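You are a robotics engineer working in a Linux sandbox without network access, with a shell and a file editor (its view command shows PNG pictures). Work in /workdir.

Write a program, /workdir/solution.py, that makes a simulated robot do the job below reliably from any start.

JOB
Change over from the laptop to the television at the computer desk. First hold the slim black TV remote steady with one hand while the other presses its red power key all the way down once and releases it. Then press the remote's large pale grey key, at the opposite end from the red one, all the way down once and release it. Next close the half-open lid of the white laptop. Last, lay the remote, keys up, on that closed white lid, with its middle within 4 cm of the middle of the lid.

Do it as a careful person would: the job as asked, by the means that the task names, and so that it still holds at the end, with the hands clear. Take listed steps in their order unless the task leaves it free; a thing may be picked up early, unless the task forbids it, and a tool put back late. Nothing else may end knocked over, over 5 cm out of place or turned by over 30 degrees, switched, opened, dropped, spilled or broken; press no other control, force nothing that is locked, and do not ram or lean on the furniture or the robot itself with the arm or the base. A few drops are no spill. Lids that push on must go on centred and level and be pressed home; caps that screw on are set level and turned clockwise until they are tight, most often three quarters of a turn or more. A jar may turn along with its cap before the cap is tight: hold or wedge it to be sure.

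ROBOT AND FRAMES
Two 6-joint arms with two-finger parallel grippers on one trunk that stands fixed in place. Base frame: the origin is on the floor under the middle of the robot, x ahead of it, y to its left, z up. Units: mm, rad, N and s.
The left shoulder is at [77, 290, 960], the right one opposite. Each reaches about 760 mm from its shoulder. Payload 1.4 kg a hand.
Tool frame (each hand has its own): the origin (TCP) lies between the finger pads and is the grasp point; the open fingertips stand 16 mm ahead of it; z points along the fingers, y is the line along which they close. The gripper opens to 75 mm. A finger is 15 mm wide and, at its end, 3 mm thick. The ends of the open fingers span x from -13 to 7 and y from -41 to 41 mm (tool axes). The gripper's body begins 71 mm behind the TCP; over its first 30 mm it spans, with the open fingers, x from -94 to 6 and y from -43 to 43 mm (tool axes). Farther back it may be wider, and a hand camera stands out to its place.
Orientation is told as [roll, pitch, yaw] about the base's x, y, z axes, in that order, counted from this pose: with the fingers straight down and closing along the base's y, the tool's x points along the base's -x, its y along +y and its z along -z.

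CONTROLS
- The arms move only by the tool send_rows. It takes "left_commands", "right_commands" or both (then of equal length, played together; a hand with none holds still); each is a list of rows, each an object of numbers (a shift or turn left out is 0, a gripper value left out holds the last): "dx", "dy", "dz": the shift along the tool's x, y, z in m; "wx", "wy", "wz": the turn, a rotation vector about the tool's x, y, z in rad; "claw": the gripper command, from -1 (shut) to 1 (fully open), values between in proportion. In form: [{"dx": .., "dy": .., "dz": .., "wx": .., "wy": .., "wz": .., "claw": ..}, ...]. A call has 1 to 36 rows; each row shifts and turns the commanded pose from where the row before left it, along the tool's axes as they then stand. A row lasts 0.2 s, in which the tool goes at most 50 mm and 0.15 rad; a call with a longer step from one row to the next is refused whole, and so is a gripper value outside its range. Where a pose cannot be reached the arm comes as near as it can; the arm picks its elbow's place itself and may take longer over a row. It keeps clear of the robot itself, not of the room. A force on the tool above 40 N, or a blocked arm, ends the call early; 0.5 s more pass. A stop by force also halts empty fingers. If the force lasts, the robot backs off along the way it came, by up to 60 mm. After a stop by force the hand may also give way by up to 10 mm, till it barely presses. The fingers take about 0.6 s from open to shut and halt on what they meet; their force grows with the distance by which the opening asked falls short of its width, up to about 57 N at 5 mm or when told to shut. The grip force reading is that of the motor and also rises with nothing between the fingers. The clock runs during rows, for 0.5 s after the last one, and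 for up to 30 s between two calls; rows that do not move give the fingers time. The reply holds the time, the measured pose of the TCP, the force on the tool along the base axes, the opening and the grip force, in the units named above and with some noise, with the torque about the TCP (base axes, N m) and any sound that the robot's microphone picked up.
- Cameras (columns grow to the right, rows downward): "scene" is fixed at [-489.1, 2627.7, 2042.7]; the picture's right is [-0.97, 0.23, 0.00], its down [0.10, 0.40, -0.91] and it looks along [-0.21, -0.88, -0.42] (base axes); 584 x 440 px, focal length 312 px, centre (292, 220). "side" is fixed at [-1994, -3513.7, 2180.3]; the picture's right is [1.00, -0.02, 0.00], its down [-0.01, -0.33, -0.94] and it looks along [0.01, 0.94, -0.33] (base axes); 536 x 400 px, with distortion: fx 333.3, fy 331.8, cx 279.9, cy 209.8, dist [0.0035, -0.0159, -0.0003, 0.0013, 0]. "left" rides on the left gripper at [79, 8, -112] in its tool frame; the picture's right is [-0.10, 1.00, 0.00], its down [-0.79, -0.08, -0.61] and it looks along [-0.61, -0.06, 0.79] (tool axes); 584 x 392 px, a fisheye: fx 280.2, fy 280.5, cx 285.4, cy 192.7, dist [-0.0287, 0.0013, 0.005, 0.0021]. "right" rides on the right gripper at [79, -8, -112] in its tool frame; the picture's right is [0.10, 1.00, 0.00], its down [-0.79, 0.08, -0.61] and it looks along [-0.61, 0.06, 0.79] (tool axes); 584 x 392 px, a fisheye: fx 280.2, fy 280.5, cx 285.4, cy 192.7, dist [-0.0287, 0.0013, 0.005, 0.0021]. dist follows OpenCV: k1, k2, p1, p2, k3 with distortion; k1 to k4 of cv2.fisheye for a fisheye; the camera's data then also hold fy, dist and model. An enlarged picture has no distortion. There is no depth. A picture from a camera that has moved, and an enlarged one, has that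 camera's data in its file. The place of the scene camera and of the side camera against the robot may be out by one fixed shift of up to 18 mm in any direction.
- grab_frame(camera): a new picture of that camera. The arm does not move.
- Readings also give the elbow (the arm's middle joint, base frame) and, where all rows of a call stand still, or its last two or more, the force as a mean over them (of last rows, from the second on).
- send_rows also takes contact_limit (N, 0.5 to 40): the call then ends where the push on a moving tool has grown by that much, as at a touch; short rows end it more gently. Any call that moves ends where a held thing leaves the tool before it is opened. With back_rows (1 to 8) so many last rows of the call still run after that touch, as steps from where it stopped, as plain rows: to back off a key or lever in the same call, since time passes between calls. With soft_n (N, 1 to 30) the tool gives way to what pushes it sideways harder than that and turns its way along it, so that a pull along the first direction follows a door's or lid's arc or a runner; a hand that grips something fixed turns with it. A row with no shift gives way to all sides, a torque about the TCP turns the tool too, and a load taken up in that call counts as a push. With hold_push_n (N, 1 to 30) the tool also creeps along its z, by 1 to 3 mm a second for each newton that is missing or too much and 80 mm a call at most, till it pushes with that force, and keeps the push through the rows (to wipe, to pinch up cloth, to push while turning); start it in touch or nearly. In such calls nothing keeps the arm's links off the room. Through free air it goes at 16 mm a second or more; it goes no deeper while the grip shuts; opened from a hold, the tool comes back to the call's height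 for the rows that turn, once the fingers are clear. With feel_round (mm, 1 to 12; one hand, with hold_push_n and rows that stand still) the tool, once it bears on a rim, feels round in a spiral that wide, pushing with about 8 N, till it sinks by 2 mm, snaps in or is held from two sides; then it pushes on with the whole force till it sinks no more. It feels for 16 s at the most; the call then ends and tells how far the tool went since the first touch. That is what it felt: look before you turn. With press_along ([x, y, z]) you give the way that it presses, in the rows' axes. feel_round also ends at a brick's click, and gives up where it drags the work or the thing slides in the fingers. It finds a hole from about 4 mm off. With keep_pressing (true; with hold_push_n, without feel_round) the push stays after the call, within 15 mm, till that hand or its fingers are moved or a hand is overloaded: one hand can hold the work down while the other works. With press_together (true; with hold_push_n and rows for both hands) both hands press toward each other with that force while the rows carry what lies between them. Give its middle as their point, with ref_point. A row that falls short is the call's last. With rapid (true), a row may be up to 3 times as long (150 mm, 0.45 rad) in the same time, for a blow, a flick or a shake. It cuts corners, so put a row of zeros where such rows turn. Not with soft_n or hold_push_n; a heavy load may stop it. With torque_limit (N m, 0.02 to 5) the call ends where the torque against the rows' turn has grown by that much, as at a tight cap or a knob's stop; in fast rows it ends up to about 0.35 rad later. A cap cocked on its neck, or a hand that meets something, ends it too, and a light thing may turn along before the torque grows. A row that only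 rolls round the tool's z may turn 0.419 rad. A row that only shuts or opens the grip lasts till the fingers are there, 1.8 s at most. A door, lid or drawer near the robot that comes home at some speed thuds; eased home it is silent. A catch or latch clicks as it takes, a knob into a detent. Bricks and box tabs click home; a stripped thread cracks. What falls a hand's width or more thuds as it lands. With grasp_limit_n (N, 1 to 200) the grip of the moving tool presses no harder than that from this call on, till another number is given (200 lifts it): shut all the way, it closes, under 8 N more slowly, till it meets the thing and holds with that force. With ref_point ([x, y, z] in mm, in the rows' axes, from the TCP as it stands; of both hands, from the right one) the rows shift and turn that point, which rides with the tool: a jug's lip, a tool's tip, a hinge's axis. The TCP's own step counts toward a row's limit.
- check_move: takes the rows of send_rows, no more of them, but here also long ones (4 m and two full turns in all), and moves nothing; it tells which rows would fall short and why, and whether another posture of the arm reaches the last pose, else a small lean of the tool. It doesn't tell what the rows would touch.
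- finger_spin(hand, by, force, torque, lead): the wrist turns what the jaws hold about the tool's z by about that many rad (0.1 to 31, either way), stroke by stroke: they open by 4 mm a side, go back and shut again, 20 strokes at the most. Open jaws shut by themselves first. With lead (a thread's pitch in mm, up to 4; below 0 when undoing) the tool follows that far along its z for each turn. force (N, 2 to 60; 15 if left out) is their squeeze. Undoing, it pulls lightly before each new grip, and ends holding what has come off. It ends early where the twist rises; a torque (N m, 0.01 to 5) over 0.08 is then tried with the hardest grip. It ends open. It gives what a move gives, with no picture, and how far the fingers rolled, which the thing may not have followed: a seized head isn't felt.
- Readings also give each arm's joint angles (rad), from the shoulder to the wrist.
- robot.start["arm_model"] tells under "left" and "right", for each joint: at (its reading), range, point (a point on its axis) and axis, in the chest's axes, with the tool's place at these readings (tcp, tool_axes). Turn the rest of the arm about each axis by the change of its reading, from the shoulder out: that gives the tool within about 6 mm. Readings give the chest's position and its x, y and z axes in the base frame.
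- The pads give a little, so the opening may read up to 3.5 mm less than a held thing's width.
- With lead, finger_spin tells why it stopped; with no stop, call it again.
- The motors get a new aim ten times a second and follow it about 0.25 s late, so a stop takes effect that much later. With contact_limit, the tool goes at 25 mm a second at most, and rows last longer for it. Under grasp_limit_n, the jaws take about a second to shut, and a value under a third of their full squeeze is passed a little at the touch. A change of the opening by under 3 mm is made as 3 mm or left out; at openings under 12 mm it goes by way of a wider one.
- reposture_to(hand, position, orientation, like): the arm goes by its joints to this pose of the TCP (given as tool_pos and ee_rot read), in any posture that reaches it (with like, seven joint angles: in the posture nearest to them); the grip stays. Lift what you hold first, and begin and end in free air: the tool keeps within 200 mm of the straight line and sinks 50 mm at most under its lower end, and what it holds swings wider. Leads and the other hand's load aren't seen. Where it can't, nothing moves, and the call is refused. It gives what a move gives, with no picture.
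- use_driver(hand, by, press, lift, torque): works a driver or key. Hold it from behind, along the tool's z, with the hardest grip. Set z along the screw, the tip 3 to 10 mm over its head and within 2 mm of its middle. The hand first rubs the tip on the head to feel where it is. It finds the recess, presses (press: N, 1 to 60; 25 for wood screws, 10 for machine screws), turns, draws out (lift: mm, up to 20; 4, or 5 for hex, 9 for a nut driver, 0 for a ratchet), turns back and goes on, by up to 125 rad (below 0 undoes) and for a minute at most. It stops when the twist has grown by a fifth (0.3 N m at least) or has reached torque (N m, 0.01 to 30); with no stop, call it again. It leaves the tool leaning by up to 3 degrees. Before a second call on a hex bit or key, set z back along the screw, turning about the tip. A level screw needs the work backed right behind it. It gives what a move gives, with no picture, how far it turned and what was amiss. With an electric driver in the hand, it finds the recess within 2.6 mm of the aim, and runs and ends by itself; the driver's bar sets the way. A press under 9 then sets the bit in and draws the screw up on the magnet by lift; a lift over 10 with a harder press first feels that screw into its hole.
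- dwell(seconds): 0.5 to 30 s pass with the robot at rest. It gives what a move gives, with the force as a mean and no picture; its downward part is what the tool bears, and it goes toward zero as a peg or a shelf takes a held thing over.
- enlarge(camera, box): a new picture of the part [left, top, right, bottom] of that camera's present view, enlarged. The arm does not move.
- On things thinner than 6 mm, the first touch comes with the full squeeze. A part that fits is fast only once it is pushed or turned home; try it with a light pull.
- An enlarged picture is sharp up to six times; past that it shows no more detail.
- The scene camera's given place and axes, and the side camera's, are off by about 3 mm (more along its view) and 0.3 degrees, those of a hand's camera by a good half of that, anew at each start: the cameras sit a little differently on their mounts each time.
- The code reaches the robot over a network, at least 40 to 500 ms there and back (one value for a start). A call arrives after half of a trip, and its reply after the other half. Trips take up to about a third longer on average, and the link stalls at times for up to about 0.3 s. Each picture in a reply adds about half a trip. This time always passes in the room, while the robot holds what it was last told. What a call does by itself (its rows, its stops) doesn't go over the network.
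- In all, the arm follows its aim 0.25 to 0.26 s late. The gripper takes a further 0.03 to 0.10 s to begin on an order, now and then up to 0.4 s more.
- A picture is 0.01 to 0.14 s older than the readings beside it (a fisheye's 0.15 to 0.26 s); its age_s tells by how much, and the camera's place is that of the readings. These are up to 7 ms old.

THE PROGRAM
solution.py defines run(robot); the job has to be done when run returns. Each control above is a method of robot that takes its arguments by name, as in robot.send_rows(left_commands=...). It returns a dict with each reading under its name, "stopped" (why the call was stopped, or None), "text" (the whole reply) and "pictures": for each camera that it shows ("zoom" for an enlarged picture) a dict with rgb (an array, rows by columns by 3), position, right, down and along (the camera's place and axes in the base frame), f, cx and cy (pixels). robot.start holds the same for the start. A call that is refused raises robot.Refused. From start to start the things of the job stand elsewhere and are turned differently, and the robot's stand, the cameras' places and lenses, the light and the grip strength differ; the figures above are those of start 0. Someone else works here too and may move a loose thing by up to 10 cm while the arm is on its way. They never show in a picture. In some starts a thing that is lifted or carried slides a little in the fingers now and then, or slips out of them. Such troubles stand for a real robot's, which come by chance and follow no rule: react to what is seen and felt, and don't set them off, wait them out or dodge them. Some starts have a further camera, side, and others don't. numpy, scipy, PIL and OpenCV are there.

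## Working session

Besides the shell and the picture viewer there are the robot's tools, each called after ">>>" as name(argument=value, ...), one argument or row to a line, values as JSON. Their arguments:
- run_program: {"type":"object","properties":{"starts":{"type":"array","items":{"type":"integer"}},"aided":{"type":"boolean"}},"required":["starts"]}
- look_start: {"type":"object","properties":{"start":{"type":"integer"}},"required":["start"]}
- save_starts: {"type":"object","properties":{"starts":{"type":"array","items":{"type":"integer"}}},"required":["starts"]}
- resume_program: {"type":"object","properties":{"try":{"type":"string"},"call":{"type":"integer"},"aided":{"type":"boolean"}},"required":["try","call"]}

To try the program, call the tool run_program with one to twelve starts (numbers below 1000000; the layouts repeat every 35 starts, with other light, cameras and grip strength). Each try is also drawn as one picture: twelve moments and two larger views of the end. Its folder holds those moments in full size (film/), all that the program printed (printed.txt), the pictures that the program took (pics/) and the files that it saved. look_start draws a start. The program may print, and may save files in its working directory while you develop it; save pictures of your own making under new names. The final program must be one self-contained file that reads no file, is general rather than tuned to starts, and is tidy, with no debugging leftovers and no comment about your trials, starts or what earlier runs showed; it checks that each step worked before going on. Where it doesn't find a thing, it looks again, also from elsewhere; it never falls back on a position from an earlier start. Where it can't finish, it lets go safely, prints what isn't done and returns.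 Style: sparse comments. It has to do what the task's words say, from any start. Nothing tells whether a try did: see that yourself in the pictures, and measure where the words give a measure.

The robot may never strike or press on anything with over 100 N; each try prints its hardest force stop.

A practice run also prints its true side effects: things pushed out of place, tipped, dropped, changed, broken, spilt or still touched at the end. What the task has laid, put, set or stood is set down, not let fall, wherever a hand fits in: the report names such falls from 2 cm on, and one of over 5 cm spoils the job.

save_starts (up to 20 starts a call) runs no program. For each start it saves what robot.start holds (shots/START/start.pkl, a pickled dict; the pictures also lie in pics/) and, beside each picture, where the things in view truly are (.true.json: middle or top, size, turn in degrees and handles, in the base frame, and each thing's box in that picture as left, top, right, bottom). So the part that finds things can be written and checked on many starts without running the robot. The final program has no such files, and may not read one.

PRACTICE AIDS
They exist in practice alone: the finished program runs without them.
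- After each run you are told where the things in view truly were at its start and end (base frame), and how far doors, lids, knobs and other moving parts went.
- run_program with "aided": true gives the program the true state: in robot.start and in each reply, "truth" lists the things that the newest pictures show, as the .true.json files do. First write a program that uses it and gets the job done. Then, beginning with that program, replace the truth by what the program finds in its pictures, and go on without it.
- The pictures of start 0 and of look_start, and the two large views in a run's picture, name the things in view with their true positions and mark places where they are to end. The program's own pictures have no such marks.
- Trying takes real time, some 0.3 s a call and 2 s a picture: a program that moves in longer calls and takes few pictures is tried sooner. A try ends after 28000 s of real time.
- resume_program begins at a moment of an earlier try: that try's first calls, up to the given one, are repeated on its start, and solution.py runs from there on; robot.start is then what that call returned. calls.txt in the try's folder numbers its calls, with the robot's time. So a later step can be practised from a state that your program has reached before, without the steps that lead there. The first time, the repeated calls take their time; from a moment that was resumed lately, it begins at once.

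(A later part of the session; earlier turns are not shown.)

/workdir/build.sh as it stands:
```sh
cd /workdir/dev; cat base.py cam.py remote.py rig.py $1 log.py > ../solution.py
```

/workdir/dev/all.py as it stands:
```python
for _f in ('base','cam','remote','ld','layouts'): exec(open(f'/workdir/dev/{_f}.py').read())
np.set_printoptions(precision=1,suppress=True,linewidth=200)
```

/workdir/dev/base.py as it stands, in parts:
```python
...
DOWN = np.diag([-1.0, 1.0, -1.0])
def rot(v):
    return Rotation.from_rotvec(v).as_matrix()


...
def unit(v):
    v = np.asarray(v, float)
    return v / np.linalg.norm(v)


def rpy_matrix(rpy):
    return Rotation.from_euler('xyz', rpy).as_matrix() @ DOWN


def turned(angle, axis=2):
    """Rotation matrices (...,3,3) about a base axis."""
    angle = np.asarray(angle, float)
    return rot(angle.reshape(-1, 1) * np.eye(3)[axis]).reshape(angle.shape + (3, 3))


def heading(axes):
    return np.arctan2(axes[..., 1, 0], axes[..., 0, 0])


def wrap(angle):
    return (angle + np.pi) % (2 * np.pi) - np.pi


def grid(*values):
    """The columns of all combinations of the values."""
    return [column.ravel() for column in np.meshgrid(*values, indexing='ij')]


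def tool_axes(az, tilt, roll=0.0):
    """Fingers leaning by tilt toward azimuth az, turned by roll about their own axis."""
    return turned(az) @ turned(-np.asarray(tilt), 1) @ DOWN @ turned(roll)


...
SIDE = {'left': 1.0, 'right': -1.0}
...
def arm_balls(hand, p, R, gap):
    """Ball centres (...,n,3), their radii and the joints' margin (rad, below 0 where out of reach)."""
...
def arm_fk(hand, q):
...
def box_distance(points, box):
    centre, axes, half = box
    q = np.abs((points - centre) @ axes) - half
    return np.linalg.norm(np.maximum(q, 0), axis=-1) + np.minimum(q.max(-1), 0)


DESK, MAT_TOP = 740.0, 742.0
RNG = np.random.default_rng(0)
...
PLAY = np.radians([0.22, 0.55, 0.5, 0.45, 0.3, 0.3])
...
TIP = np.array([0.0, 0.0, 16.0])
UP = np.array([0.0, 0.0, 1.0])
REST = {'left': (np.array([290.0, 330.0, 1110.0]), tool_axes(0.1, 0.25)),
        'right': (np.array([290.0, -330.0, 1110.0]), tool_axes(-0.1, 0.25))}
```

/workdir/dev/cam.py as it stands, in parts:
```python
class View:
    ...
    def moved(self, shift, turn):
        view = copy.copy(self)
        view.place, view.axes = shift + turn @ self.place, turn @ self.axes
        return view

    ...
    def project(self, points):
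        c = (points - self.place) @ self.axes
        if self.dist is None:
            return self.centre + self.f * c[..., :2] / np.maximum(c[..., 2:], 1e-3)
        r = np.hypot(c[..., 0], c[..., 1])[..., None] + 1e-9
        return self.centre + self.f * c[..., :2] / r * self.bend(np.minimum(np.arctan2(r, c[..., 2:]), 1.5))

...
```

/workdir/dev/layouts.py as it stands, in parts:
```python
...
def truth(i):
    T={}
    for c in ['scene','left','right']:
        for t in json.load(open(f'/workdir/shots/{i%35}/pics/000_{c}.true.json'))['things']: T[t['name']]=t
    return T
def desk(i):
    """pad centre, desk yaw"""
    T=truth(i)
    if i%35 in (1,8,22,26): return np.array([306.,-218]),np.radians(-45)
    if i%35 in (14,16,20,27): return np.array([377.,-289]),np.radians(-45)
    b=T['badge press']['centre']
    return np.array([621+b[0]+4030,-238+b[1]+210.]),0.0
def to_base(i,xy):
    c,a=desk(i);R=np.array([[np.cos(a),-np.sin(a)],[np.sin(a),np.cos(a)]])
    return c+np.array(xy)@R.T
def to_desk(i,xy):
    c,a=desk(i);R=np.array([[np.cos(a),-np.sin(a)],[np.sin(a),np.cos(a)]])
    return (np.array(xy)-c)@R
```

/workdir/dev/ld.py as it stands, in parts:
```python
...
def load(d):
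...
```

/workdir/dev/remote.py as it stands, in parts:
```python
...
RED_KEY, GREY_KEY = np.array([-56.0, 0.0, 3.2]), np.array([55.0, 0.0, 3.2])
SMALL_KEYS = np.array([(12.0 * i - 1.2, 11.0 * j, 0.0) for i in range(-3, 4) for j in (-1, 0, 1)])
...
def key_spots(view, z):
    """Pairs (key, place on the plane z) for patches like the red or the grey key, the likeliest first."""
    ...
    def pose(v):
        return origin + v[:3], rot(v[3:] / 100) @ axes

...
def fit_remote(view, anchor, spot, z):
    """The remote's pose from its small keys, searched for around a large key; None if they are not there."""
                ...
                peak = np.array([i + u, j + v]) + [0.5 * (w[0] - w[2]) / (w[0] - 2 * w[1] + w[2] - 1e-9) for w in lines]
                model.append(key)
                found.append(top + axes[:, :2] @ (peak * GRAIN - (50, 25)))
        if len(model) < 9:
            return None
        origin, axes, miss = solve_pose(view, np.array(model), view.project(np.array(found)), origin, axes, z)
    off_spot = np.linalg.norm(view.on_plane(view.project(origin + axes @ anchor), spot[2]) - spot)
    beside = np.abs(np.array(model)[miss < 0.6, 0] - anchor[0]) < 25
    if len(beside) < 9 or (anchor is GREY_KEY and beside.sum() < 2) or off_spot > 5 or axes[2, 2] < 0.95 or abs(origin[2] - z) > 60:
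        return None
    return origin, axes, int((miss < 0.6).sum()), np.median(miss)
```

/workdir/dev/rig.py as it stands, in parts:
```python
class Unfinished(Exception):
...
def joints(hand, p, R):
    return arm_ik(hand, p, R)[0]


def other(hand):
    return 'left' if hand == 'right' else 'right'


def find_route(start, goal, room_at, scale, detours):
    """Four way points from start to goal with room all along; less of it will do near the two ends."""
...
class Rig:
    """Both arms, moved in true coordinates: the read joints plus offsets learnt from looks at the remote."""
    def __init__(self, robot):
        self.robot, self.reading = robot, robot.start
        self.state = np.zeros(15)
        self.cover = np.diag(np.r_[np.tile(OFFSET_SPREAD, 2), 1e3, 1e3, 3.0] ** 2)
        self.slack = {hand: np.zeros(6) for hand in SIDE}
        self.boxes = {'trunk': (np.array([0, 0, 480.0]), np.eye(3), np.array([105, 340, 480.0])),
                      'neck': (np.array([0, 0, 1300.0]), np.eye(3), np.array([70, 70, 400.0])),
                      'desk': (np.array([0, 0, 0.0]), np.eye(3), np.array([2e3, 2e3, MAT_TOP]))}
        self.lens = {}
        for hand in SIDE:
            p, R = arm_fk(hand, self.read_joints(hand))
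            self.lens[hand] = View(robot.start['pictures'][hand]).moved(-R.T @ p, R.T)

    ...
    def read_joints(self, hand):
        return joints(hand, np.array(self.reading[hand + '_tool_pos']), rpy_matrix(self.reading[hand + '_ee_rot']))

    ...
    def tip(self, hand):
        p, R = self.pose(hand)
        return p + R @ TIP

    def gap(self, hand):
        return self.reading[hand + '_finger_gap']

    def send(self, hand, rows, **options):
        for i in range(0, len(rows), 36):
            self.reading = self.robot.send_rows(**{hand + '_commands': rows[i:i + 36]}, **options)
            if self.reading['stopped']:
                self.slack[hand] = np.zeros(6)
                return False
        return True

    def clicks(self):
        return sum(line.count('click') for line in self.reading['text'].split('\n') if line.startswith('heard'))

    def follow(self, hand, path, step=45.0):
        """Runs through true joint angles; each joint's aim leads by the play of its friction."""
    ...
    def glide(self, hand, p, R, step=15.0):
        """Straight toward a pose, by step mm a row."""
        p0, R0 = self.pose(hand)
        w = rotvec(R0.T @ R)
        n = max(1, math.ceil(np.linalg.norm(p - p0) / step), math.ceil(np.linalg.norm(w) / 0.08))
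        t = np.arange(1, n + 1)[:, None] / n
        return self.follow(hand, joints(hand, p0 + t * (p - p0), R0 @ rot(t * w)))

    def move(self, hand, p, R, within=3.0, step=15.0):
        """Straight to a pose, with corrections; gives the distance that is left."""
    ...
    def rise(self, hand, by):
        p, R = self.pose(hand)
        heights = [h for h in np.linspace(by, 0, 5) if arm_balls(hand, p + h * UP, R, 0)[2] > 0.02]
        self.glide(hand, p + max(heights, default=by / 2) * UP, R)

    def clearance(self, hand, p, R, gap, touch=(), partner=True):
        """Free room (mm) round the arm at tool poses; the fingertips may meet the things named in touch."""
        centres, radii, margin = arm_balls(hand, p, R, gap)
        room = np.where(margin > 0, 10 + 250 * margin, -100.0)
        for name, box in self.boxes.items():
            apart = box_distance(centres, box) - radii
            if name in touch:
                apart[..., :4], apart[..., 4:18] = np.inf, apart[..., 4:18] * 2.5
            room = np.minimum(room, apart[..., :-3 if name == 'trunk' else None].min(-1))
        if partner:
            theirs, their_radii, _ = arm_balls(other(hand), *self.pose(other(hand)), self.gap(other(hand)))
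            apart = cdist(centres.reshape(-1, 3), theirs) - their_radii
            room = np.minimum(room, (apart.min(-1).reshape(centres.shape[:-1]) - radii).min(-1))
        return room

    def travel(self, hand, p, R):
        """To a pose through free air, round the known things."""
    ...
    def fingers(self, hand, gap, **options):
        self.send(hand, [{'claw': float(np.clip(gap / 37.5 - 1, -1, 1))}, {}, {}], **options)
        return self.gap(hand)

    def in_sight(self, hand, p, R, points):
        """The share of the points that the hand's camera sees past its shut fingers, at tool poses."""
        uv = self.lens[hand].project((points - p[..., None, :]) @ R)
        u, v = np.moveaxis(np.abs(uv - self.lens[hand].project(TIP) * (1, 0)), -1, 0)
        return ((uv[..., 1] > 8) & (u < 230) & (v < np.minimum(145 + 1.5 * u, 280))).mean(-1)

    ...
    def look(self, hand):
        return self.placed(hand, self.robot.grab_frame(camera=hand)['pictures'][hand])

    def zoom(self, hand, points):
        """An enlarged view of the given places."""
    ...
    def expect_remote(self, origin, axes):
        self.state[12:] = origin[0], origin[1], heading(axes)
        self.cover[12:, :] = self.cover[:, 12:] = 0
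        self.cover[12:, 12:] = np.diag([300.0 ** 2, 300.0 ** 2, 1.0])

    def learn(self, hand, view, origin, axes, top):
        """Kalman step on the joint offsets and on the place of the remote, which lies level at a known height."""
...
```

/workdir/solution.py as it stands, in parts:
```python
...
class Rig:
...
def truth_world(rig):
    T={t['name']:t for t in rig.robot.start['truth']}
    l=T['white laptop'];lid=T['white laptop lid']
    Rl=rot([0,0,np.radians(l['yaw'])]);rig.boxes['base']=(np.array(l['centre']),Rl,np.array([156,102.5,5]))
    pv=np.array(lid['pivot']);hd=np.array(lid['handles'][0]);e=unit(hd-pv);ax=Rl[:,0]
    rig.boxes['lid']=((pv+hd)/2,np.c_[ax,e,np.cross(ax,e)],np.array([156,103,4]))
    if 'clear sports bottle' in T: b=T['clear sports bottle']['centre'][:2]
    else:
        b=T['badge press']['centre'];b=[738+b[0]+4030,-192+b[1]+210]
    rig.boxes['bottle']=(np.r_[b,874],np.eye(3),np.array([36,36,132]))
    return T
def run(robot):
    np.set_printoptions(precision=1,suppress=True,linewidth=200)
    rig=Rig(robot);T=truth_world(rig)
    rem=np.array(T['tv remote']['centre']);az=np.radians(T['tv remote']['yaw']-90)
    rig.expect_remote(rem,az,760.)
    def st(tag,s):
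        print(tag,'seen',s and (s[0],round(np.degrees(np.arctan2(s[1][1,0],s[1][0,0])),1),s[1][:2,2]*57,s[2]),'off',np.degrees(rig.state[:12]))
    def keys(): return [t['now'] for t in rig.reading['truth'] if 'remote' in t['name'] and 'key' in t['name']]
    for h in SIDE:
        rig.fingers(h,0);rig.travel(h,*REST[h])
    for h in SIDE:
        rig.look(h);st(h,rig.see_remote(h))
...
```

```bash
cd /workdir; python3 - <<'E'
s=open('dev/remote.py').read()
s=s.replace('''    if len(beside) < 9 or (anchor is GREY_KEY and beside.sum() < 2) or off_spot > 5 or axes[2, 2] < 0.95 or abs(origin[2] - z) > 60:
        return None
    return origin, axes, int((miss < 0.6).sum()), np.median(miss)''','''    if len(beside) < 9 or (anchor is GREY_KEY and beside.sum() < 2) or off_spot > 5:
        return None
    return (origin, axes) if axes[2, 2] > 0.93 and abs(origin[2] - z) < 60 else None''')
open('dev/remote.py','w').write(s)
E
cat > dev/job.py <<'E'


THICK, OPEN = 18.0, 60.0
REMOTE_BALLS = np.stack(grid(np.linspace(-64, 64, 7), (-10.0, 10.0), [-9.0]), -1)
CROSS = np.array([(1.0, 0, 0), (-1, 0, 0), (0, 1, 0), (0, -1, 0)])


def grip_poses(along, tilts, flips):
    """Tool poses in the remote's frame that take it by its long sides."""
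    s, tilt, flip = grid(along, np.radians(tilts), flips)
    R = tool_axes(flip, tilt)
    return np.c_[s, 0 * s, 7 * np.abs(np.sin(tilt)) - 15.5] - R @ TIP, R


def compose(origin, axes, p, R):
    return origin + (axes @ p[..., None])[..., 0], axes @ R


GRIPS = grip_poses((-45, -25, 0, 25, 45), (-20, -10, 0, 12, 24, 34, 42), (0, np.pi))
GRIP_COST = 0.12 * np.abs(GRIPS[0][:, 0]) + 15 * (1 + GRIPS[1][:, 2, 2])
HOLDS = grip_poses((22, 36, 50), (-20, -12, 0, 15, 28), (0,))


class Job:
    def __init__(self, robot):
        self.rig = Rig(robot)
        self.remote = self.laptop = self.mat = self.holder = None

    def note_remote(self, origin, axes):
        self.remote = origin, axes
        self.rig.boxes['remote'] = origin - 7.5 * axes[:, 2], axes, np.array([73.5, 19.0, 10.5])

    def note_laptop(self, laptop):
        self.laptop = laptop
        self.rig.boxes.update(base=laptop.base_box(), lid=laptop.lid_box())

    def surface(self, place):
        """Height of what a thing at this place lies on."""
        if self.laptop and self.laptop.covers(place):
            return LID_TOP if self.laptop.shut() else BASE_TOP
        return MAT_TOP

    def spot_remote(self, hand, near, reach=85.0):
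        view = self.rig.zoom(hand, near + reach * CROSS)
        for key, spot in key_spots(view, near[2] + 2)[:4]:
            fit = fit_remote(view, key, spot, near[2])
            if fit:
                return (view, *fit)
        return None

    def see_remote(self, hand, near=None):
        """Looks for the lying remote where it is expected, and notes its pose if it is there."""
        seen = self.spot_remote(hand, self.remote[0] if near is None else near)
        if seen:
            self.note_remote(*self.rig.learn(hand, *seen, self.surface(seen[1]) + THICK))
        return bool(seen)

    def scan_for_remote(self, hand):
        view = self.rig.look(hand)
        spots = [spot for _, spot in key_spots(view, MAT_TOP + THICK) if 150 < spot[0] < 850 and -550 < spot[1] < 450]
        return any(self.see_remote(hand, spot) for spot in spots[:3])

    def view_from(self, hand, target, distance=330.0, whim=0.0):
        """Goes to where the hand's camera has the target in its free part."""
        az, tilt, far = grid(np.radians(np.arange(-80, 81, 16)), (-0.15, 0.0, 0.15, 0.3, 0.45, 0.6), (distance, distance + 70))
        R = tool_axes(az, tilt)
        p = target - R @ self.rig.lens[hand].place - far[:, None] * (R @ unit([-0.27, 0, 1]))
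        room = self.rig.clearance(hand, p, R, self.rig.gap(hand))
        away = np.linalg.norm(p - self.rig.pose(hand)[0], axis=1)
        i = np.argmax(np.minimum(room, 45) - 0.02 * away - 10 * np.abs(tilt - 0.2) + whim * RNG.uniform(size=len(p)))
        if room[i] < 15:
            return False
        self.rig.travel(hand, p[i], R[i])
        return True

    def find_remote(self, hands=('right', 'left')):
        """Finds the remote anew, from other places where need be."""
        near = self.remote[0] if self.remote else np.array([470.0, -150.0, MAT_TOP + THICK])
        if self.remote and self.see_remote(hands[0]):
            return
        for trial in range(5):
            for hand in hands:
                target = near + min(trial, 2) * np.r_[RNG.uniform(-60, 60, 2), 0]
                if self.view_from(hand, target, whim=8.0 * trial) and self.scan_for_remote(hand):
                    return
                self.park(hand)
        raise Unfinished('the remote was not found')

    def park(self, hand):
        if np.linalg.norm(self.rig.pose(hand)[0] - REST[hand][0]) > 40:
            self.rig.travel(hand, *REST[hand])

    def grip_room(self, hand, origin, axes, grips, gap=OPEN, partner=True):
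        p, R = compose(origin, axes, *grips)
        room = self.rig.clearance(hand, p, R, gap, touch=('desk', 'base', 'lid'), skip=('remote',), partner=partner)
        tips = compose(p[..., None, :], R[..., None, :, :], TIP + np.array([(0, gap / 2, 0), (0, -gap / 2, 0)]), np.eye(3))[0]
        if not self.laptop.covers(np.reshape(origin, (-1, 3))[0]):
            room = np.minimum(room, box_distance(tips, self.rig.boxes['base']).min(-1) * 2 - 5)
        return room

    def grasp(self, hand, grip):
        """Takes the lying remote; False if it was not where it was expected or is not in the fingers."""
        rig, before = self.rig, self.remote
        p, R = compose(*self.remote, *grip)
        rig.travel(hand, p + 65 * UP, R)
        rig.fingers(hand, OPEN)
        for height in (28, 0):
            if not self.see_remote(hand) or np.linalg.norm(self.remote[0] - before[0]) > 25 \
                    or abs(wrap(heading(self.remote[1]) - heading(before[1]))) > 0.2:
                rig.rise(hand, 50)
                return False
            p, R = compose(self.remote[0], turned(heading(self.remote[1])), *grip)
            miss = rig.move(hand, p + height * UP, R, step=10.0)
        if miss < 9 and 31 < rig.fingers(hand, 0) < 43:
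            self.holder = hand
            return True
        self.release(hand)
        return False

    def release(self, hand):
        self.rig.fingers(hand, OPEN)
        self.holder = None
        self.rig.rise(hand, 70)

    def in_hand(self, hand, grip):
        """The tool's pose in the held remote's frame, as seen now; None if the remote has left the fingers."""
        p, R = self.rig.pose(hand)
        self.note_remote(*compose(p, R, -grip[1].T @ grip[0], grip[1].T))
        if not 30 < self.rig.gap(hand) < 44:
            return None
        seen = self.spot_remote(hand, self.remote[0])
        if seen:
            self.note_remote(*seen[1:])
        origin, axes = self.remote
        grip = axes.T @ (p - origin), axes.T @ R
        return grip if abs(grip[0][2]) < 30 else None

    def carry_room(self, hand, states, grip):
        """Free room round arm and held remote; a state is the remote's x, y, z and heading."""
        origin, axes = states[..., :3], turned(states[..., 3])
        room = self.rig.clearance(hand, *compose(origin, axes, *grip), 38.0, touch=('desk', 'base', 'lid'), skip=('remote',))
        balls = origin[..., None, :] + REMOTE_BALLS @ np.swapaxes(axes, -1, -2)
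        for name, box in self.rig.boxes.items():
            if name not in ('desk', 'remote') and not (name in ('base', 'lid') and self.laptop.shut()):
                room = np.minimum(room, box_distance(balls, box).min(-1) - 10)
        return room

    def carry(self, hand, grip, place, turn):
        """Lifts the held remote a little, takes it to a place, turning it by so much, and sets it down."""
        rig = self.rig
        origin, axes = self.remote
        floor = self.surface(place)
        height = max(self.surface(origin), floor) + THICK + (20 if floor > MAT_TOP else 16)
        start, goal = np.r_[origin[:2], height, heading(axes)], np.r_[place[:2], height, heading(axes) + turn]

        def detours(via, trial):
            return via + RNG.normal(0, 1, via.shape) * (10 + 4 * trial) * (1, 1, 0, 0.012)

        path = find_route(start, goal, lambda states: self.carry_room(hand, states, grip), (1, 1, 1, 150), detours)
        if path is None:
            return None
        for leg in [start[None]] + np.array_split(path, 1 + len(path) // 6):
            done = rig.follow(hand, joints(hand, *compose(leg[:, :3], turned(leg[:, 3]), *grip)))
            grip = self.in_hand(hand, grip)
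            if grip is None:
                return None
            if not done or arm_balls(hand, *compose(goal[:3], turned(goal[3]), *grip), 0)[2] < 0:
                return self.set_down(hand, grip, self.remote[0], heading(self.remote[1]))
        return self.set_down(hand, grip, goal, goal[3])

    def set_down(self, hand, grip, place, facing):
        """Lowers the held remote till it bears on what is under it."""
        top = self.surface(place) + THICK
        p, R = compose(np.r_[place[:2], top], turned(facing), *grip)
        self.rig.move(hand, p + 8 * UP, R, within=5.0, step=8.0)
        for depth in (4, 8, 12):
            self.rig.glide(hand, p - depth * UP, R, step=4.0)
            if self.rig.pose(hand)[0][2] > p[2] - depth + 3.5:
                break
        grip = self.in_hand(hand, grip)
        self.rig.expect_remote(*self.remote)
        return grip

    def press_poses(self, hand, key, origin, axes, partner):
        """Tool poses with the shut fingertips on a key, and how good each is."""
        az, tilt, roll = grid(np.radians(np.arange(-70, 71, 20)), np.radians((8, 20, 30, 38, 46)), np.radians(np.arange(-120, 121, 30)))
        target = origin + axes @ key
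        R = tool_axes(az + math.atan2(target[1] - 300 * SIDE[hand], target[0] - 60), tilt, roll)
        p = target + 2 * UP - R @ TIP
        room = self.rig.clearance(hand, p, R, 0.0, touch=('desk', 'remote'), partner=partner)
        sight = self.rig.in_sight(hand, p + 20 * UP, R, origin + SMALL_KEYS @ axes.T)
        steep = (p + R @ self.rig.lens[hand].place - target)[:, 2] / 150
        return p, R, room, 25 * np.maximum(0.8 - sight, 0) + 60 * np.maximum(0.5 - steep, 0) + 5 * tilt

    def plan_hold(self):
        """Where to lay the remote and how to hold it, so that the other hand has room at the red key."""
        rig = self.rig
        now, facing = self.remote[0], heading(self.remote[1])
        centre, mat_axes = self.mat
        x, y, h = grid((-180, -150, -120), (-60, -20, 20, 60, 95), np.radians(np.arange(-130, 11, 20)))
        places = np.r_[[now], centre + np.c_[x, y, 0 * x + THICK] @ mat_axes.T]
        facings = np.r_[facing, h]
        here = self.grip_room('right', now, turned(facing), HOLDS, partner=False)
        best = -np.inf, None
        for i, (origin, axes) in enumerate(zip(places, turned(facings))):
            balls = origin + REMOTE_BALLS @ axes.T
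            free = min(box_distance(balls, box).min() for name, box in rig.boxes.items() if name not in ('desk', 'remote'))
            if i and (free < 25 or (np.abs((balls - centre) @ mat_axes)[:, :2] > MAT_HALF - 12).any()):
                continue
            effort = i and 3 + 0.015 * np.linalg.norm(origin - now) + 1.5 * abs(wrap(facings[i] - facing))
            holds = np.minimum(self.grip_room('right', origin, axes, HOLDS, partner=False) + 12, 38)
            if holds.max() - effort <= best[0]:
                continue
            self.rig.boxes['remote'], lying = (origin - 7.5 * UP, axes, rig.boxes['remote'][2]), rig.boxes['remote']
            p, R, room, cost = self.press_poses('left', RED_KEY, origin, axes, partner=False)
            self.rig.boxes['remote'] = lying
            top = np.argsort(cost - np.minimum(room, 38))[:40]
            theirs, their_radii, _ = arm_balls('right', *compose(origin, axes, *HOLDS), 38.0)
            apart = np.inf
            for lift in (0, 40):
                ours, radii, _ = arm_balls('left', p[top] + lift * UP, R[top], 0.0)
                gaps = cdist(ours.reshape(-1, 3), theirs.reshape(-1, 3)).reshape(*ours.shape[:2], *theirs.shape[:2])
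                apart = np.minimum(apart, ((gaps - their_radii).min(-1) - radii[:, None]).min(1))
            score = (np.minimum(np.minimum(apart, holds), room[top, None]) - cost[top, None]).max(0) - effort - 4 * (here < 12)
            if score.max() > best[0]:
                best = score.max(), (i > 0, origin, wrap(facings[i] - facing), score.argmax(), here[score.argmax()] >= 12)
        if best[0] < 0:
            raise Unfinished('there is no room for both hands at the remote')
        self.rig.robot.note('plan', score=best[0], plan=best[1])
        return best[1]

    def plan_carry(self, hand, place, turns):
        """The best grip and turn for taking the remote to a place, and their worth."""
        origin, facing = self.remote[0], heading(self.remote[1])
        worth = np.minimum(self.grip_room(hand, origin, turned(facing), GRIPS), 30)
        usable = np.flatnonzero(worth > 0)
        if not len(usable):
            return -np.inf, None, None
        grips = GRIPS[0][usable], GRIPS[1][usable]
        goal = np.r_[place[:2], self.surface(place) + THICK]
        worth = np.minimum(worth[usable], self.grip_room(hand, goal, turned(facing + turns)[:, None], grips))
        for t in (0.25, 0.5, 0.75, 1.0):
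            p, R = compose(origin + t * (goal - origin) + 30 * UP, turned(facing + t * turns)[:, None], *grips)
            worth = np.where(arm_balls(hand, p, R, 38.0)[2] > 0.05, worth, -100)
        worth = np.where(worth > 0, worth + 15 - GRIP_COST[usable] - np.abs(turns)[:, None], worth)
        i, j = np.unravel_index(worth.argmax(), worth.shape)
        return worth[i, j], (grips[0][j], grips[1][j]), turns[i]

    def hold_remote(self):
        """Gets the remote into the right hand, lying where the left hand can get at the red key."""
        for attempt in range(8):
            shift, place, turn, hold, direct = self.plan_hold()
            hand, grip = 'right', (HOLDS[0][hold], HOLDS[1][hold])
            if shift and not direct:
                options = {hand: self.plan_carry(hand, place, np.array([turn])) for hand in SIDE}
                hand = max(options, key=lambda hand: options[hand][0] + 10 * (hand == 'right'))
                if options[hand][0] <= 0:
                    raise Unfinished('the remote is out of reach')
                grip = options[hand][1]
            self.park(other(hand))
            if self.grasp(hand, grip):
                grip = self.in_hand(hand, grip)
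                if grip and shift:
                    grip = self.carry(hand, grip, place, turn)
                if grip and hand == 'right' and (direct or not shift):
                    return grip
                self.release(hand)
            self.find_remote((hand, other(hand)))
        raise Unfinished('the remote could not be taken hold of')

    def press(self, hand, key, held=lambda: True):
        """Presses a key once, till it has clicked and a little farther; False if it was not pressed."""
        rig = self.rig
        rig.fingers(hand, 0)
        p, R, room, cost = self.press_poses(hand, key, *self.remote, partner=True)
        room = np.minimum(room, rig.clearance(hand, p + 45 * UP, R, 0.0))
        i = np.argmax(np.minimum(room, 38) - cost)
        self.rig.robot.note('press', room=room[i], cost=cost[i])
        if room[i] < 6:
            return False
        R, planned = R[i], self.remote[0] + self.remote[1] @ key
        # The fingertips' lowest edge is what meets the key.
        edge = R @ (TIP + np.clip(-30 * R[2], -1, 1) * (4, 2, 0))
        rig.travel(hand, planned - edge + 45 * UP, R)
        for height in (20, 10, None):
            seen = self.see_remote(hand)
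            target = self.remote[0] + self.remote[1] @ key
            if not seen or np.linalg.norm(target - planned) > 25 or not held():
                rig.rise(hand, 40)
                return False
            if height:
                rig.move(hand, target - edge + height * UP, R, within=2.5, step=8.0)
        clicked = False
        for height in np.arange(6, -13, -2.0):
            rig.glide(hand, target - edge + height * UP, R)
            self.rig.robot.note('down', at=(rig.pose(hand)[0] + edge - target) @ self.remote[1], clicks=rig.clicks())
            if rig.clicks():
                clicked = True
                rig.glide(hand, target - edge + (height - 4) * UP, R)
                self.rig.robot.note('down+', at=(rig.pose(hand)[0] + edge - target) @ self.remote[1], clicks=rig.clicks())
                break
        rig.glide(hand, target - edge + 45 * UP, R, step=8.0)
        self.rig.robot.note('up', clicks=rig.clicks())
        return clicked

    def press_power(self):
        for attempt in range(4):
            self.hold_remote()
            pressed = self.press('left', RED_KEY, lambda: 30 < self.rig.gap('right') < 44)
            self.park('left')
            self.release('right')
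            if pressed:
                return
            self.find_remote()
        raise Unfinished('the red key did not click')

    def press_source(self):
        for attempt in range(5):
            self.find_remote()
            worth = {}
            for hand in SIDE:
                _, _, room, cost = self.press_poses(hand, GREY_KEY, *self.remote, partner=False)
                worth[hand] = (np.minimum(room, 38) - cost).max() + 8 * (hand == 'right')
            hand = max(worth, key=worth.get)
            self.park(other(hand))
            if self.press(hand, GREY_KEY):
                return self.park(hand)
        raise Unfinished('the grey key did not click')

    def plan_lid(self, hand):
        """Worth, place along the hinge, radius and tool axes for pushing the lid down."""
        rig, laptop = self.rig, self.laptop
        u, r, az, tilt, roll = grid(np.arange(-100, 101, 50), (135, 165), np.radians(np.arange(-60, 61, 30)),
                                    np.radians((0, 15, 30, 42)), np.radians((-90, -45, 0, 45, 90)))
        R = tool_axes(az + math.atan2(laptop.centre[1] - 300 * SIDE[hand], laptop.centre[0] - 60), tilt, roll)
        room = np.inf
        for angle in np.linspace(0, laptop.angle, 4):
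            rig.boxes['lid'] = laptop.lid_box(angle)
            room = np.minimum(room, rig.clearance(hand, laptop.on_lid(r, u, angle) - R @ TIP, R, 0.0, ('lid', 'base', 'desk'), partner=False))
        room = np.minimum(room, rig.clearance(hand, laptop.on_lid(r, u, laptop.angle, 45) - R @ TIP, R, 0.0, partner=False))
        worth = np.minimum(room, 35) - 0.05 * np.abs(u) + 0.15 * (r - 165) - 8 * tilt - np.abs(roll) - np.abs(az)
        i = worth.argmax()
        return worth[i], u[i], r[i], R[i]

    def close_lid(self):
        rig = self.rig
        for attempt in range(4):
            self.find_laptop()
            if self.laptop.shut():
                return
            plans = {hand: self.plan_lid(hand) for hand in SIDE}
            hand = max(plans, key=lambda hand: plans[hand][0] + 8 * (hand == 'left'))
            worth, u, r, R = plans[hand]
            self.rig.robot.note('lid', hand=hand, worth=worth, u=u, r=r)
            if worth < -10:
                break
            self.park(other(hand))
            rig.fingers(hand, 0)
            laptop = self.laptop
            rig.travel(hand, laptop.on_lid(r, u, laptop.angle, 45) - R @ TIP, R)
            rig.glide(hand, laptop.on_lid(r, u, laptop.angle, 8) - R @ TIP, R, step=8.0)
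            angles = np.r_[np.arange(laptop.angle, 0.2, -0.04), np.arange(min(laptop.angle, 0.2), 0, -0.02)]
            tips = np.r_[laptop.on_lid(r, u, angles), laptop.on_lid(r, u, 0.0, -np.arange(0, 21, 4))]
            for leg in np.array_split(tips, 8):
                rig.follow(hand, joints(hand, leg - R @ TIP, R))
                self.rig.robot.note('lidleg', lag=rig.tip(hand) - leg[-1], f=rig.reading[hand + '_force'])
            self.note_laptop(Laptop(*laptop.centre[:2], laptop.yaw, 0.0))
            rig.rise(hand, 70)
        raise Unfinished('the lid is not shut')

    def lay_remote(self):
        turns = np.radians(np.arange(-180, 181, 12.0))
        for attempt in range(8):
            self.find_remote()
            origin, axes = self.remote
            middle = self.laptop.centre
            off = np.linalg.norm((origin - middle)[:2])
            if off < 22 and axes[2, 2] > 0.99:
                return
            for hand in SIDE:
                self.park(hand)
            for short in (0, 12, 40, 70):
                place = middle + short * unit(np.r_[(origin - middle)[:2], 0])
                options = {hand: self.plan_carry(hand, place, turns) for hand in SIDE}
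                hand = max(options, key=lambda hand: options[hand][0])
                worth, grip, turn = options[hand]
                if worth > 15:
                    break
            self.rig.robot.note('lay', hand=hand, worth=worth, short=short, turn=turn, grip=grip and grip[0])
            if worth <= 0:
                break
            if self.grasp(hand, grip):
                grip = self.in_hand(hand, grip)
                if grip:
                    self.carry(hand, grip, place, turn)
                self.release(hand)
        raise Unfinished('the remote does not lie on the middle of the lid')


def run(robot):
    job = Job(robot)
    steps = [('look over the desk', job.survey), ('press the red key', job.press_power),
             ('press the grey key', job.press_source), ('close the lid', job.close_lid),
             ('lay the remote on the lid', job.lay_remote)]
    for i, (_, step) in enumerate(steps):
        try:
            step()
        except Unfinished as why:
            print('Not done: %s (%s).' % (', '.join(name for name, _ in steps[i:]), why))
            break
    for hand in SIDE:
        job.park(hand)
E
cat > dev/laptop.py <<'E'


BASE_TOP, LID_TOP, HINGE, LID_LENGTH = 750.0, 757.0, np.array([-99.5, 0.0, 13.0]), 202.0
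LAPTOP_HALF, MAT_HALF = np.array([102.5, 156.0]), np.array([220.0, 137.5])


class Laptop:
    """Its frame: origin on the desk under its middle, x from the hinge to the front."""

    def __init__(self, x, y, yaw, angle):
        self.centre, self.yaw, self.angle, self.axes = np.array([x, y, DESK]), yaw, angle, turned(yaw)

    def shut(self):
        return self.angle < 0.04

    def covers(self, place):
        return (np.abs((place[:2] - self.centre[:2]) @ self.axes[:2, :2]) < LAPTOP_HALF).all()

    def on_lid(self, radius, along, angle, above=0.0):
        """Places over the lid's outer face."""
        r, u, a, d = np.broadcast_arrays(radius, along, angle, above + 4.0)
        local = np.stack([r * np.cos(a) - d * np.sin(a), u, r * np.sin(a) + d * np.cos(a)], -1)
        return self.centre + (HINGE + local) @ self.axes.T

    def base_box(self):
        return self.centre + 5 * UP, self.axes, np.r_[LAPTOP_HALF, 5.0]

    def lid_box(self, angle=None):
        angle = self.angle if angle is None else angle
        return self.on_lid(LID_LENGTH / 2, 0, angle, -3), self.axes @ turned(-angle, 1), np.r_[LAPTOP_HALF, 3.0]
E
python3 - <<'E'
s=open('/workdir/dev/rig.py').read()
s=s.replace("def clearance(self, hand, p, R, gap, touch=(), partner=True):","def clearance(self, hand, p, R, gap, touch=(), skip=(), partner=True):")
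s=s.replace('''        for name, box in self.boxes.items():
            apart = box_distance(centres, box) - radii
''','''        for name in self.boxes.keys() - set(skip):
            apart = box_distance(centres, self.boxes[name]) - radii
''')
open('/workdir/dev/rig.py','w').write(s)
E
cat > dev/aided.py <<'E'


_T = {}
def _truth(job):
    for t in job.rig.robot.truths(): _T[t['name']] = t
    return _T
def _find_laptop(self):
    hand = 'left'
    if self.laptop: self.view_from(hand, self.laptop.centre + 40 * UP, 380.0); self.rig.look(hand)
    T = _truth(self); c = np.array(T['white laptop']['centre']); lid = T['white laptop lid']
    f = c - lid['pivot']
    self.note_laptop(Laptop(c[0], c[1], math.atan2(f[1], f[0]), np.radians(lid['now'])))
def _survey(self):
    rig = self.rig
    for hand in SIDE:
        rig.fingers(hand, 0)
    for hand, p, R in (('left', (300., 170., 1120.), tool_axes(-0.1, 0.25)), ('right', (280., -170., 1120.), tool_axes(0.05, 0.2))):
        rig.travel(hand, np.array(p), R)
    seen = [self.scan_for_remote(hand) for hand in SIDE]
    T = _truth(self)
    if 'grey mouse pad' in T: c, a = np.array(T['grey mouse pad']['centre'][:2]), np.radians(T['grey mouse pad']['yaw'])
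    self.mat = np.r_[c, MAT_TOP], turned(a); D = turned(a + np.radians(3))
    rig.boxes['back'] = self.mat[0] + D @ (270, 0, 150), D, np.array([200., 140., 150.])
    rig.boxes['rear'] = self.mat[0] + D @ (400, 0, 250), D, np.array([200., 1500., 250.])
    rig.boxes['mouse'] = self.mat[0] + D @ (9, -62, 18), D, np.array([30., 50., 18.])
    _find_laptop(self)
    if not any(seen): self.find_remote()
Job.survey, Job.find_laptop = _survey, _find_laptop
E
cat > dev/log.py <<'E'

import pickle as _pk
class Logger:
    def __init__(s, robot):
        s.r = robot; s.Refused = robot.Refused; s.start = robot.start; s.log = []; s.T = {}
        s.add('start', {}, robot.start)
    def add(s, name, kw, r):
        d = {k: v for k, v in r.items() if k != 'pictures'}
        d['pics'] = {c: {k: v for k, v in p.items() if k != 'rgb'} for c, p in (r.get('pictures') or {}).items()}
        for t in r.get('truth') or []: s.T[t['name']] = t
        s.log.append((name, kw, d))
    def truths(s): return list(s.T.values())
    def note(s, tag, **kw):
        s.log.append(('note', tag, kw))
    def __getattr__(s, name):
        f = getattr(s.r, name)
        def g(**kw):
            r = f(**kw); s.add(name, kw, r); return r
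        return g
    def save(s):
        _pk.dump(s.log, open('log.pkl', 'wb'))
_run = run
def run(robot):
    lg = Logger(robot)
    try:
        _run(lg)
    finally:
        lg.save()
E
echo 'cd /workdir/dev; cat base.py cam.py remote.py laptop.py rig.py job.py "$@" log.py > ../solution.py' > build.sh
cat > dev/mock.py <<'E'
"""Kinematic stand-in for the robot with faked perception, to test the planning."""
import pickle,sys,time
for _f in ('base','cam','remote','laptop','rig','job','aided','layouts'): exec(open(f'/workdir/dev/{_f}.py').read())
np.set_printoptions(precision=1,suppress=True,linewidth=200)
class Mock:
    class Refused(Exception): pass
    def __init__(s,i,seed=None):
        s.start=pickle.load(open(f'/workdir/shots/{i}/start.pkl','rb'));s.T=truth(i);c,a=desk(i)
        s.T['grey mouse pad']=dict(name='grey mouse pad',centre=list(c)+[741],yaw=np.degrees(a)-3)
        s.aim={h:[np.array(s.start[h+'_tool_pos']),rpy_matrix(s.start[h+'_ee_rot'])] for h in SIDE}
        s.q={h:joints(h,*s.aim[h]) for h in SIDE};s.gap={h:75. for h in SIDE}
        r=s.T['tv remote'];s.rem=[np.r_[r['centre'][:2],760.],turned(np.radians(r['yaw']-90))];s.held=None
        l=s.T['white laptop'];f=np.array(l['centre'])-s.T['white laptop lid']['pivot'];s.lap=Laptop(*l['centre'][:2],math.atan2(f[1],f[0]),0.78)
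        s.obst={'mouse':(np.r_[to_base(i,[9,-62]),760],turned(a),np.array([30,50,18])),'bottle':(np.r_[to_base(i,[117,46]),874],turned(a),np.array([36,36,132]))}
        if seed is not None:
            g=np.random.default_rng(seed+i)
            while True:
                d=g.uniform(-100,100,2);o=s.rem[0]+np.r_[d,0];A=turned(g.uniform(-.4,.4))@s.rem[1];b=o+REMOTE_BALLS@A.T
                if 50<np.linalg.norm(d)<100 and min(box_distance(b,x).min() for x in list(s.obst.values())+[s.lap.base_box()])>18 and to_desk(i,b[:,:2])[:,0].min()>-225: break
            s.rem=[o,A]
        s.n=0;s.notes=[];s.down={};s.presses=[];s.low={};s.rows=0
    def truths(s):
        s.T['white laptop lid']['now']=np.degrees(s.lap.angle);return list(s.T.values())
    def note(s,tag,**kw): s.notes.append((tag,kw))
    def rep(s,text=''):
        r=dict(s.start);r['text']=text;r['stopped']=None
        for h in SIDE:
            p,R=arm_fk(h,s.q[h]);r[h+'_tool_pos']=list(p);r[h+'_ee_rot']=list(Rotation.from_matrix(R@DOWN).as_euler('xyz'));r[h+'_finger_gap']=s.gap[h]
        return r
    def send_rows(s,**kw):
        s.n+=1;text=''
        for h in SIDE:
            rows=kw.get(h+'_commands') or [];assert len(rows)<=36
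            for w in rows:
                s.rows+=1
                d=np.array([w.get(k,0) for k in('dx','dy','dz')])*1000;a=np.array([w.get(k,0) for k in('wx','wy','wz')])
                assert np.linalg.norm(d)<=50 and np.linalg.norm(a)<=.15
                A=s.aim[h];A[0]=A[0]+A[1]@d;A[1]=A[1]@rot(a);q=joints(h,*A)
                s.q[h]=q-np.clip(q-s.q[h],-PLAY,PLAY);p,R=arm_fk(h,s.q[h]);tip=p+R@TIP
                if 'claw' in w:
                    s.gap[h]=(w['claw']+1)*37.5;l=(tip-s.rem[0])@s.rem[1]
                    if s.gap[h]<38 and abs(l[0])<70 and abs(l[1])<12 and l[2]<-3: s.gap[h]=37;s.held=h,R.T@(s.rem[0]-p),R.T@s.rem[1]
                    elif s.held and s.held[0]==h: s.held=None;s.rem=[np.r_[s.rem[0][:2],775. if s.lap.covers(s.rem[0]) else 760.],turned(heading(s.rem[1]))]
                if s.held and s.held[0]==h:
                    s.rem=[p+R@s.held[1],R@s.held[2]];s.rem[0][2]=max(s.rem[0][2],760)
                for nm,k in(('red',RED_KEY),('grey',GREY_KEY)):
                    l=(tip-s.rem[0])@s.rem[1]-k;dn=s.gap[h]<5 and abs(l[0])<8 and abs(l[1])<9 and l[2]<0
                    if dn!=s.down.get((h,nm),False): text='heard: click';s.down[h,nm]=dn;s.presses+=[(nm,h[0],bool(s.held))]*int(dn)
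                l=(tip-s.lap.centre)@s.lap.axes-HINGE
                if s.gap[h]<5 and abs(l[1])<156 and 20<np.hypot(l[0],l[2])<200 and l[0]>0: s.lap.angle=min(s.lap.angle,max(0,math.atan2(l[2]-4,l[0])))
                C,r,m=arm_balls(h,p,R,s.gap[h]);C2,r2,_=arm_balls(other(h),*arm_fk(other(h),s.q[other(h)]),s.gap[other(h)])
                D={n:(box_distance(C,b)-r).min() for n,b in s.obst.items()};D['arm']=(cdist(C,C2)-r[:,None]-r2).min();D['joint']=m*100
                D['lid']=(box_distance(C,s.lap.lid_box())-r)[4:].min() if s.lap.angle>.05 else 99
                if s.held: D['rem']=min(box_distance(s.rem[0]+REMOTE_BALLS@s.rem[1].T,b).min() for b in s.obst.values())-10
                for n in D: s.low[n]=min(s.low.get(n,999),round(D[n]))
        return s.rep(text)
    def grab_frame(s,camera): return dict(pictures={camera:s.start['pictures'][camera]})
def _spot(self,hand,near,reach=85.):
    m=self.rig.robot;p,R=self.rig.pose(hand);o,A=m.rem;m.looks=getattr(m,'looks',0)+1
    if np.linalg.norm(near-o)>130: return None
    v=self.rig.lens[hand].moved(p,R)
    if self.rig.gap(hand)>5:
        uv=v.project(o+np.r_[SMALL_KEYS,[RED_KEY,GREY_KEY]]@A.T);ok=(uv[:,1]>8)&(uv[:,1]<260)
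        if ok[:21].sum()<9 or not ok[21:].any(): return None
    elif self.rig.in_sight(hand,p,R,o+SMALL_KEYS@A.T)<.45: return None
    return v,o.copy(),A.copy()
Job.spot_remote=_spot
Job.scan_for_remote=lambda self,hand:self.see_remote(hand,self.rig.robot.rem[0])
if __name__=='__main__':
    seed=int(sys.argv[1]) or None
    for i in (map(int,sys.argv[2:]) if sys.argv[2:] else range(35)):
        m=Mock(i,seed);t=time.time();run(m)
        N=lambda tag:[k for n,k in m.notes if n==tag]
        print(i,'off',round(np.linalg.norm((m.rem[0]-m.lap.centre)[:2])),''.join('%s/%s%d '%(p[0][0],p[1],p[2]) for p in m.presses),'plan',[(round(k['score']),int(k['plan'][0]),int(k['plan'][4])) for k in N('plan')],'pr',[round(k['room']) for k in N('press')],
          'lid',[(k['hand'][0],round(k['worth'])) for k in N('lid')],'lay',[(k['hand'][0],round(max(k['worth'],-999)),k['short']) for k in N('lay')],' '.join('%s%d'%(k[0],v) for k,v in m.low.items()),m.n,m.looks,'%.0fs'%(time.time()-t),flush=True)
E
python3 dev/mock.py 0 0 1 19
```

```text
0 off 0 r/l1 g/r0  plan [(34, 0, 1)] pr [39, 47] lid [('l', 34)] lay [('r', 42, 0)] m32 b40 a12 j-21 l2 r99 70 22 5s
1 off 0 r/l1 g/r0  plan [(16, 1, 0), (26, 0, 1)] pr [32, 43] lid [('l', 33)] lay [('l', 45, 0)] m16 b-20 a28 j-21 l15 r30 87 31 8s
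19 off 0 r/l1 g/r0  plan [(27, 1, 0), (37, 0, 1)] pr [41, 47] lid [('l', 33)] lay [('l', 44, 0)] m58 b68 a42 j-21 l19 r71 84 32 7s
```

```bash
cd /workdir; python3 - <<'E'
s=open('dev/mock.py').read()
s=s.replace("                for n in D: s.low[n]=min(s.low.get(n,999),round(D[n]))","""                for n in D:
                    if D[n]<min(0,s.low.get(n,0)-3) and 'v' in os.environ.get('V',''): print('  ',n,round(D[n]),'call',s.n,h,p,np.degrees(s.q[h]),[f.name for f in traceback.extract_stack()][2:-1])
                    s.low[n]=min(s.low.get(n,999),round(D[n]))""").replace("import pickle,sys,time","import pickle,sys,time,os,traceback")
open('dev/mock.py','w').write(s)
E
V=v python3 dev/mock.py 0 0 1; python3 - <<'E'
import pickle,numpy as np
for i in range(35):
    s=pickle.load(open(f'/workdir/shots/{i}/start.pkl','rb'));print(i,np.round(s['left_tool_pos']),np.round(s['right_tool_pos']),end=' | ')
    if i%3==2: print()
E
```

```text
   joint -3 call 3 left [ 324.9  159.1 1124.8] [-27.2   5.3  64.2  89.7   4.  -20.9] ['_survey', 'travel', 'follow', 'send']
   joint -9 call 3 left [ 312.4  164.4 1121.9] [-27.8   5.8  63.8  93.4   4.7 -21.4] ['_survey', 'travel', 'follow', 'send']
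   joint -16 call 3 left [ 300.  170. 1120.] [-28.3   6.2  63.4  97.1   5.5 -22. ] ['_survey', 'travel', 'follow', 'send']
   joint -21 call 4 right [ 280. -170. 1120.] [ 29.6   4.9  64.7 100.1  -5.1  26.2] ['_survey', 'travel', 'follow', 'send']
0 off 0 r/l1 g/r0  plan [(34, 0, 1)] pr [39, 47] lid [('l', 34)] lay [('r', 42, 0)] m32 b40 a12 j-21 l2 r99 70 22 5s
   joint -3 call 3 left [ 321.1  154.4 1110.8] [-28.4   6.2  66.5  89.7   4.6 -23.1] ['_survey', 'travel', 'follow', 'send']
   joint -9 call 3 left [ 310.6  162.2 1115.4] [-28.4   6.2  64.9  93.4   5.  -22.5] ['_survey', 'travel', 'follow', 'send']
   joint -16 call 3 left [ 299.9  170.1 1120.2] [-28.3   6.2  63.4  97.1   5.5 -22. ] ['_survey', 'travel', 'follow', 'send']
   joint -21 call 4 right [ 280. -170. 1120.] [ 29.6   4.9  64.7 100.1  -5.1  26.2] ['_survey', 'travel', 'follow', 'send']
   bottle -4 call 21 right [ 321.1 -225.3  961. ] [  8.9  -0.3 108.9  64.5   0.2  47.8] ['press_power', 'hold_remote', 'grasp', 'travel', 'follow', 'send']
   bottle -11 call 21 right [ 319.2 -218.3  950. ] [ 10.1  -0.  111.1  62.5   0.2  51.3] ['press_power', 'hold_remote', 'grasp', 'travel', 'follow', 'send']
   bottle -20 call 21 right [ 316.8 -211.7  939. ] [ 11.3   0.3 113.4  60.4   0.2  54.8] ['press_power', 'hold_remote', 'grasp', 'travel', 'follow', 'send']
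1 off 0 r/l1 g/r0  plan [(16, 1, 0), (26, 0, 1)] pr [32, 43] lid [('l', 33)] lay [('l', 45, 0)] m16 b-20 a28 j-21 l15 r30 87 31 8s
0 [ 306.  129. 1009.] [ 258. -471. 1006.] | 1 [ 255.   96. 1009.] [ 302. -143. 1008.] | 2 [ 306.  132. 1008.] [ 260. -463. 1006.] | 
3 [ 256.   91. 1008.] [ 268. -460. 1006.] | 4 [ 301.  146. 1008.] [ 273. -453. 1006.] | 5 [ 292.  159. 1008.] [ 263. -463. 1006.] | 
6 [ 261.   84. 1009.] [ 244. -483. 1006.] | 7 [ 295.  159. 1008.] [ 287. -427. 1006.] | 8 [ 306.  133. 1008.] [ 255.  -99. 1007.] | 
9 [ 302.  145. 1008.] [ 268. -451. 1005.] | 10 [ 278.  186. 1008.] [ 276. -444. 1006.] | 11 [ 302.  145. 1008.] [ 263. -465. 1005.] | 
12 [ 304.  133. 1009.] [ 304. -145. 1012.] | 13 [ 262.   75. 1008.] [ 285. -172. 1008.] | 14 [ 252.  100. 1009.] [ 283. -177. 1008.] | 
15 [ 302.  141. 1009.] [ 264. -457. 1005.] | 16 [ 258.   86. 1009.] [ 328. -220. 1008.] | 17 [ 286.  171. 1008.] [ 272. -454. 1006.] | 
18 [ 308.  125. 1009.] [ 257. -470. 1007.] | 19 [ 297.  153. 1008.] [ 283. -432. 1005.] | 20 [ 264.   72. 1008.] [ 306. -135. 1008.] | 
21 [ 253.  103. 1008.] [ 259. -466. 1007.] | 22 [ 260.   86. 1008.] [ 296. -153. 1008.] | 23 [ 255.   96. 1009.] [ 264. -464. 1010.] | 
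24 [ 308.  128. 1009.] [ 265. -462. 1007.] | 25 [ 305.  135. 1009.] [ 277. -442. 1005.] | 26 [ 290.  165. 1009.] [ 261.  -83. 1008.] | 
27 [ 258.   88. 1008.] [ 280. -183. 1008.] | 28 [ 282.  180. 1008.] [ 277. -443. 1006.] | 29 [ 301.  148. 1008.] [ 270. -452. 1006.] | 
30 [ 287.  168. 1008.] [ 275. -445. 1008.] | 31 [ 256.   92. 1009.] [ 269. -458. 1007.] | 32 [ 305.  138. 1009.] [ 274. -445. 1006.] | 
33 [ 261.   79. 1009.] [ 252. -477. 1006.] | 34 [ 306.  137. 1009.] [ 294. -154. 1008.] | 
```

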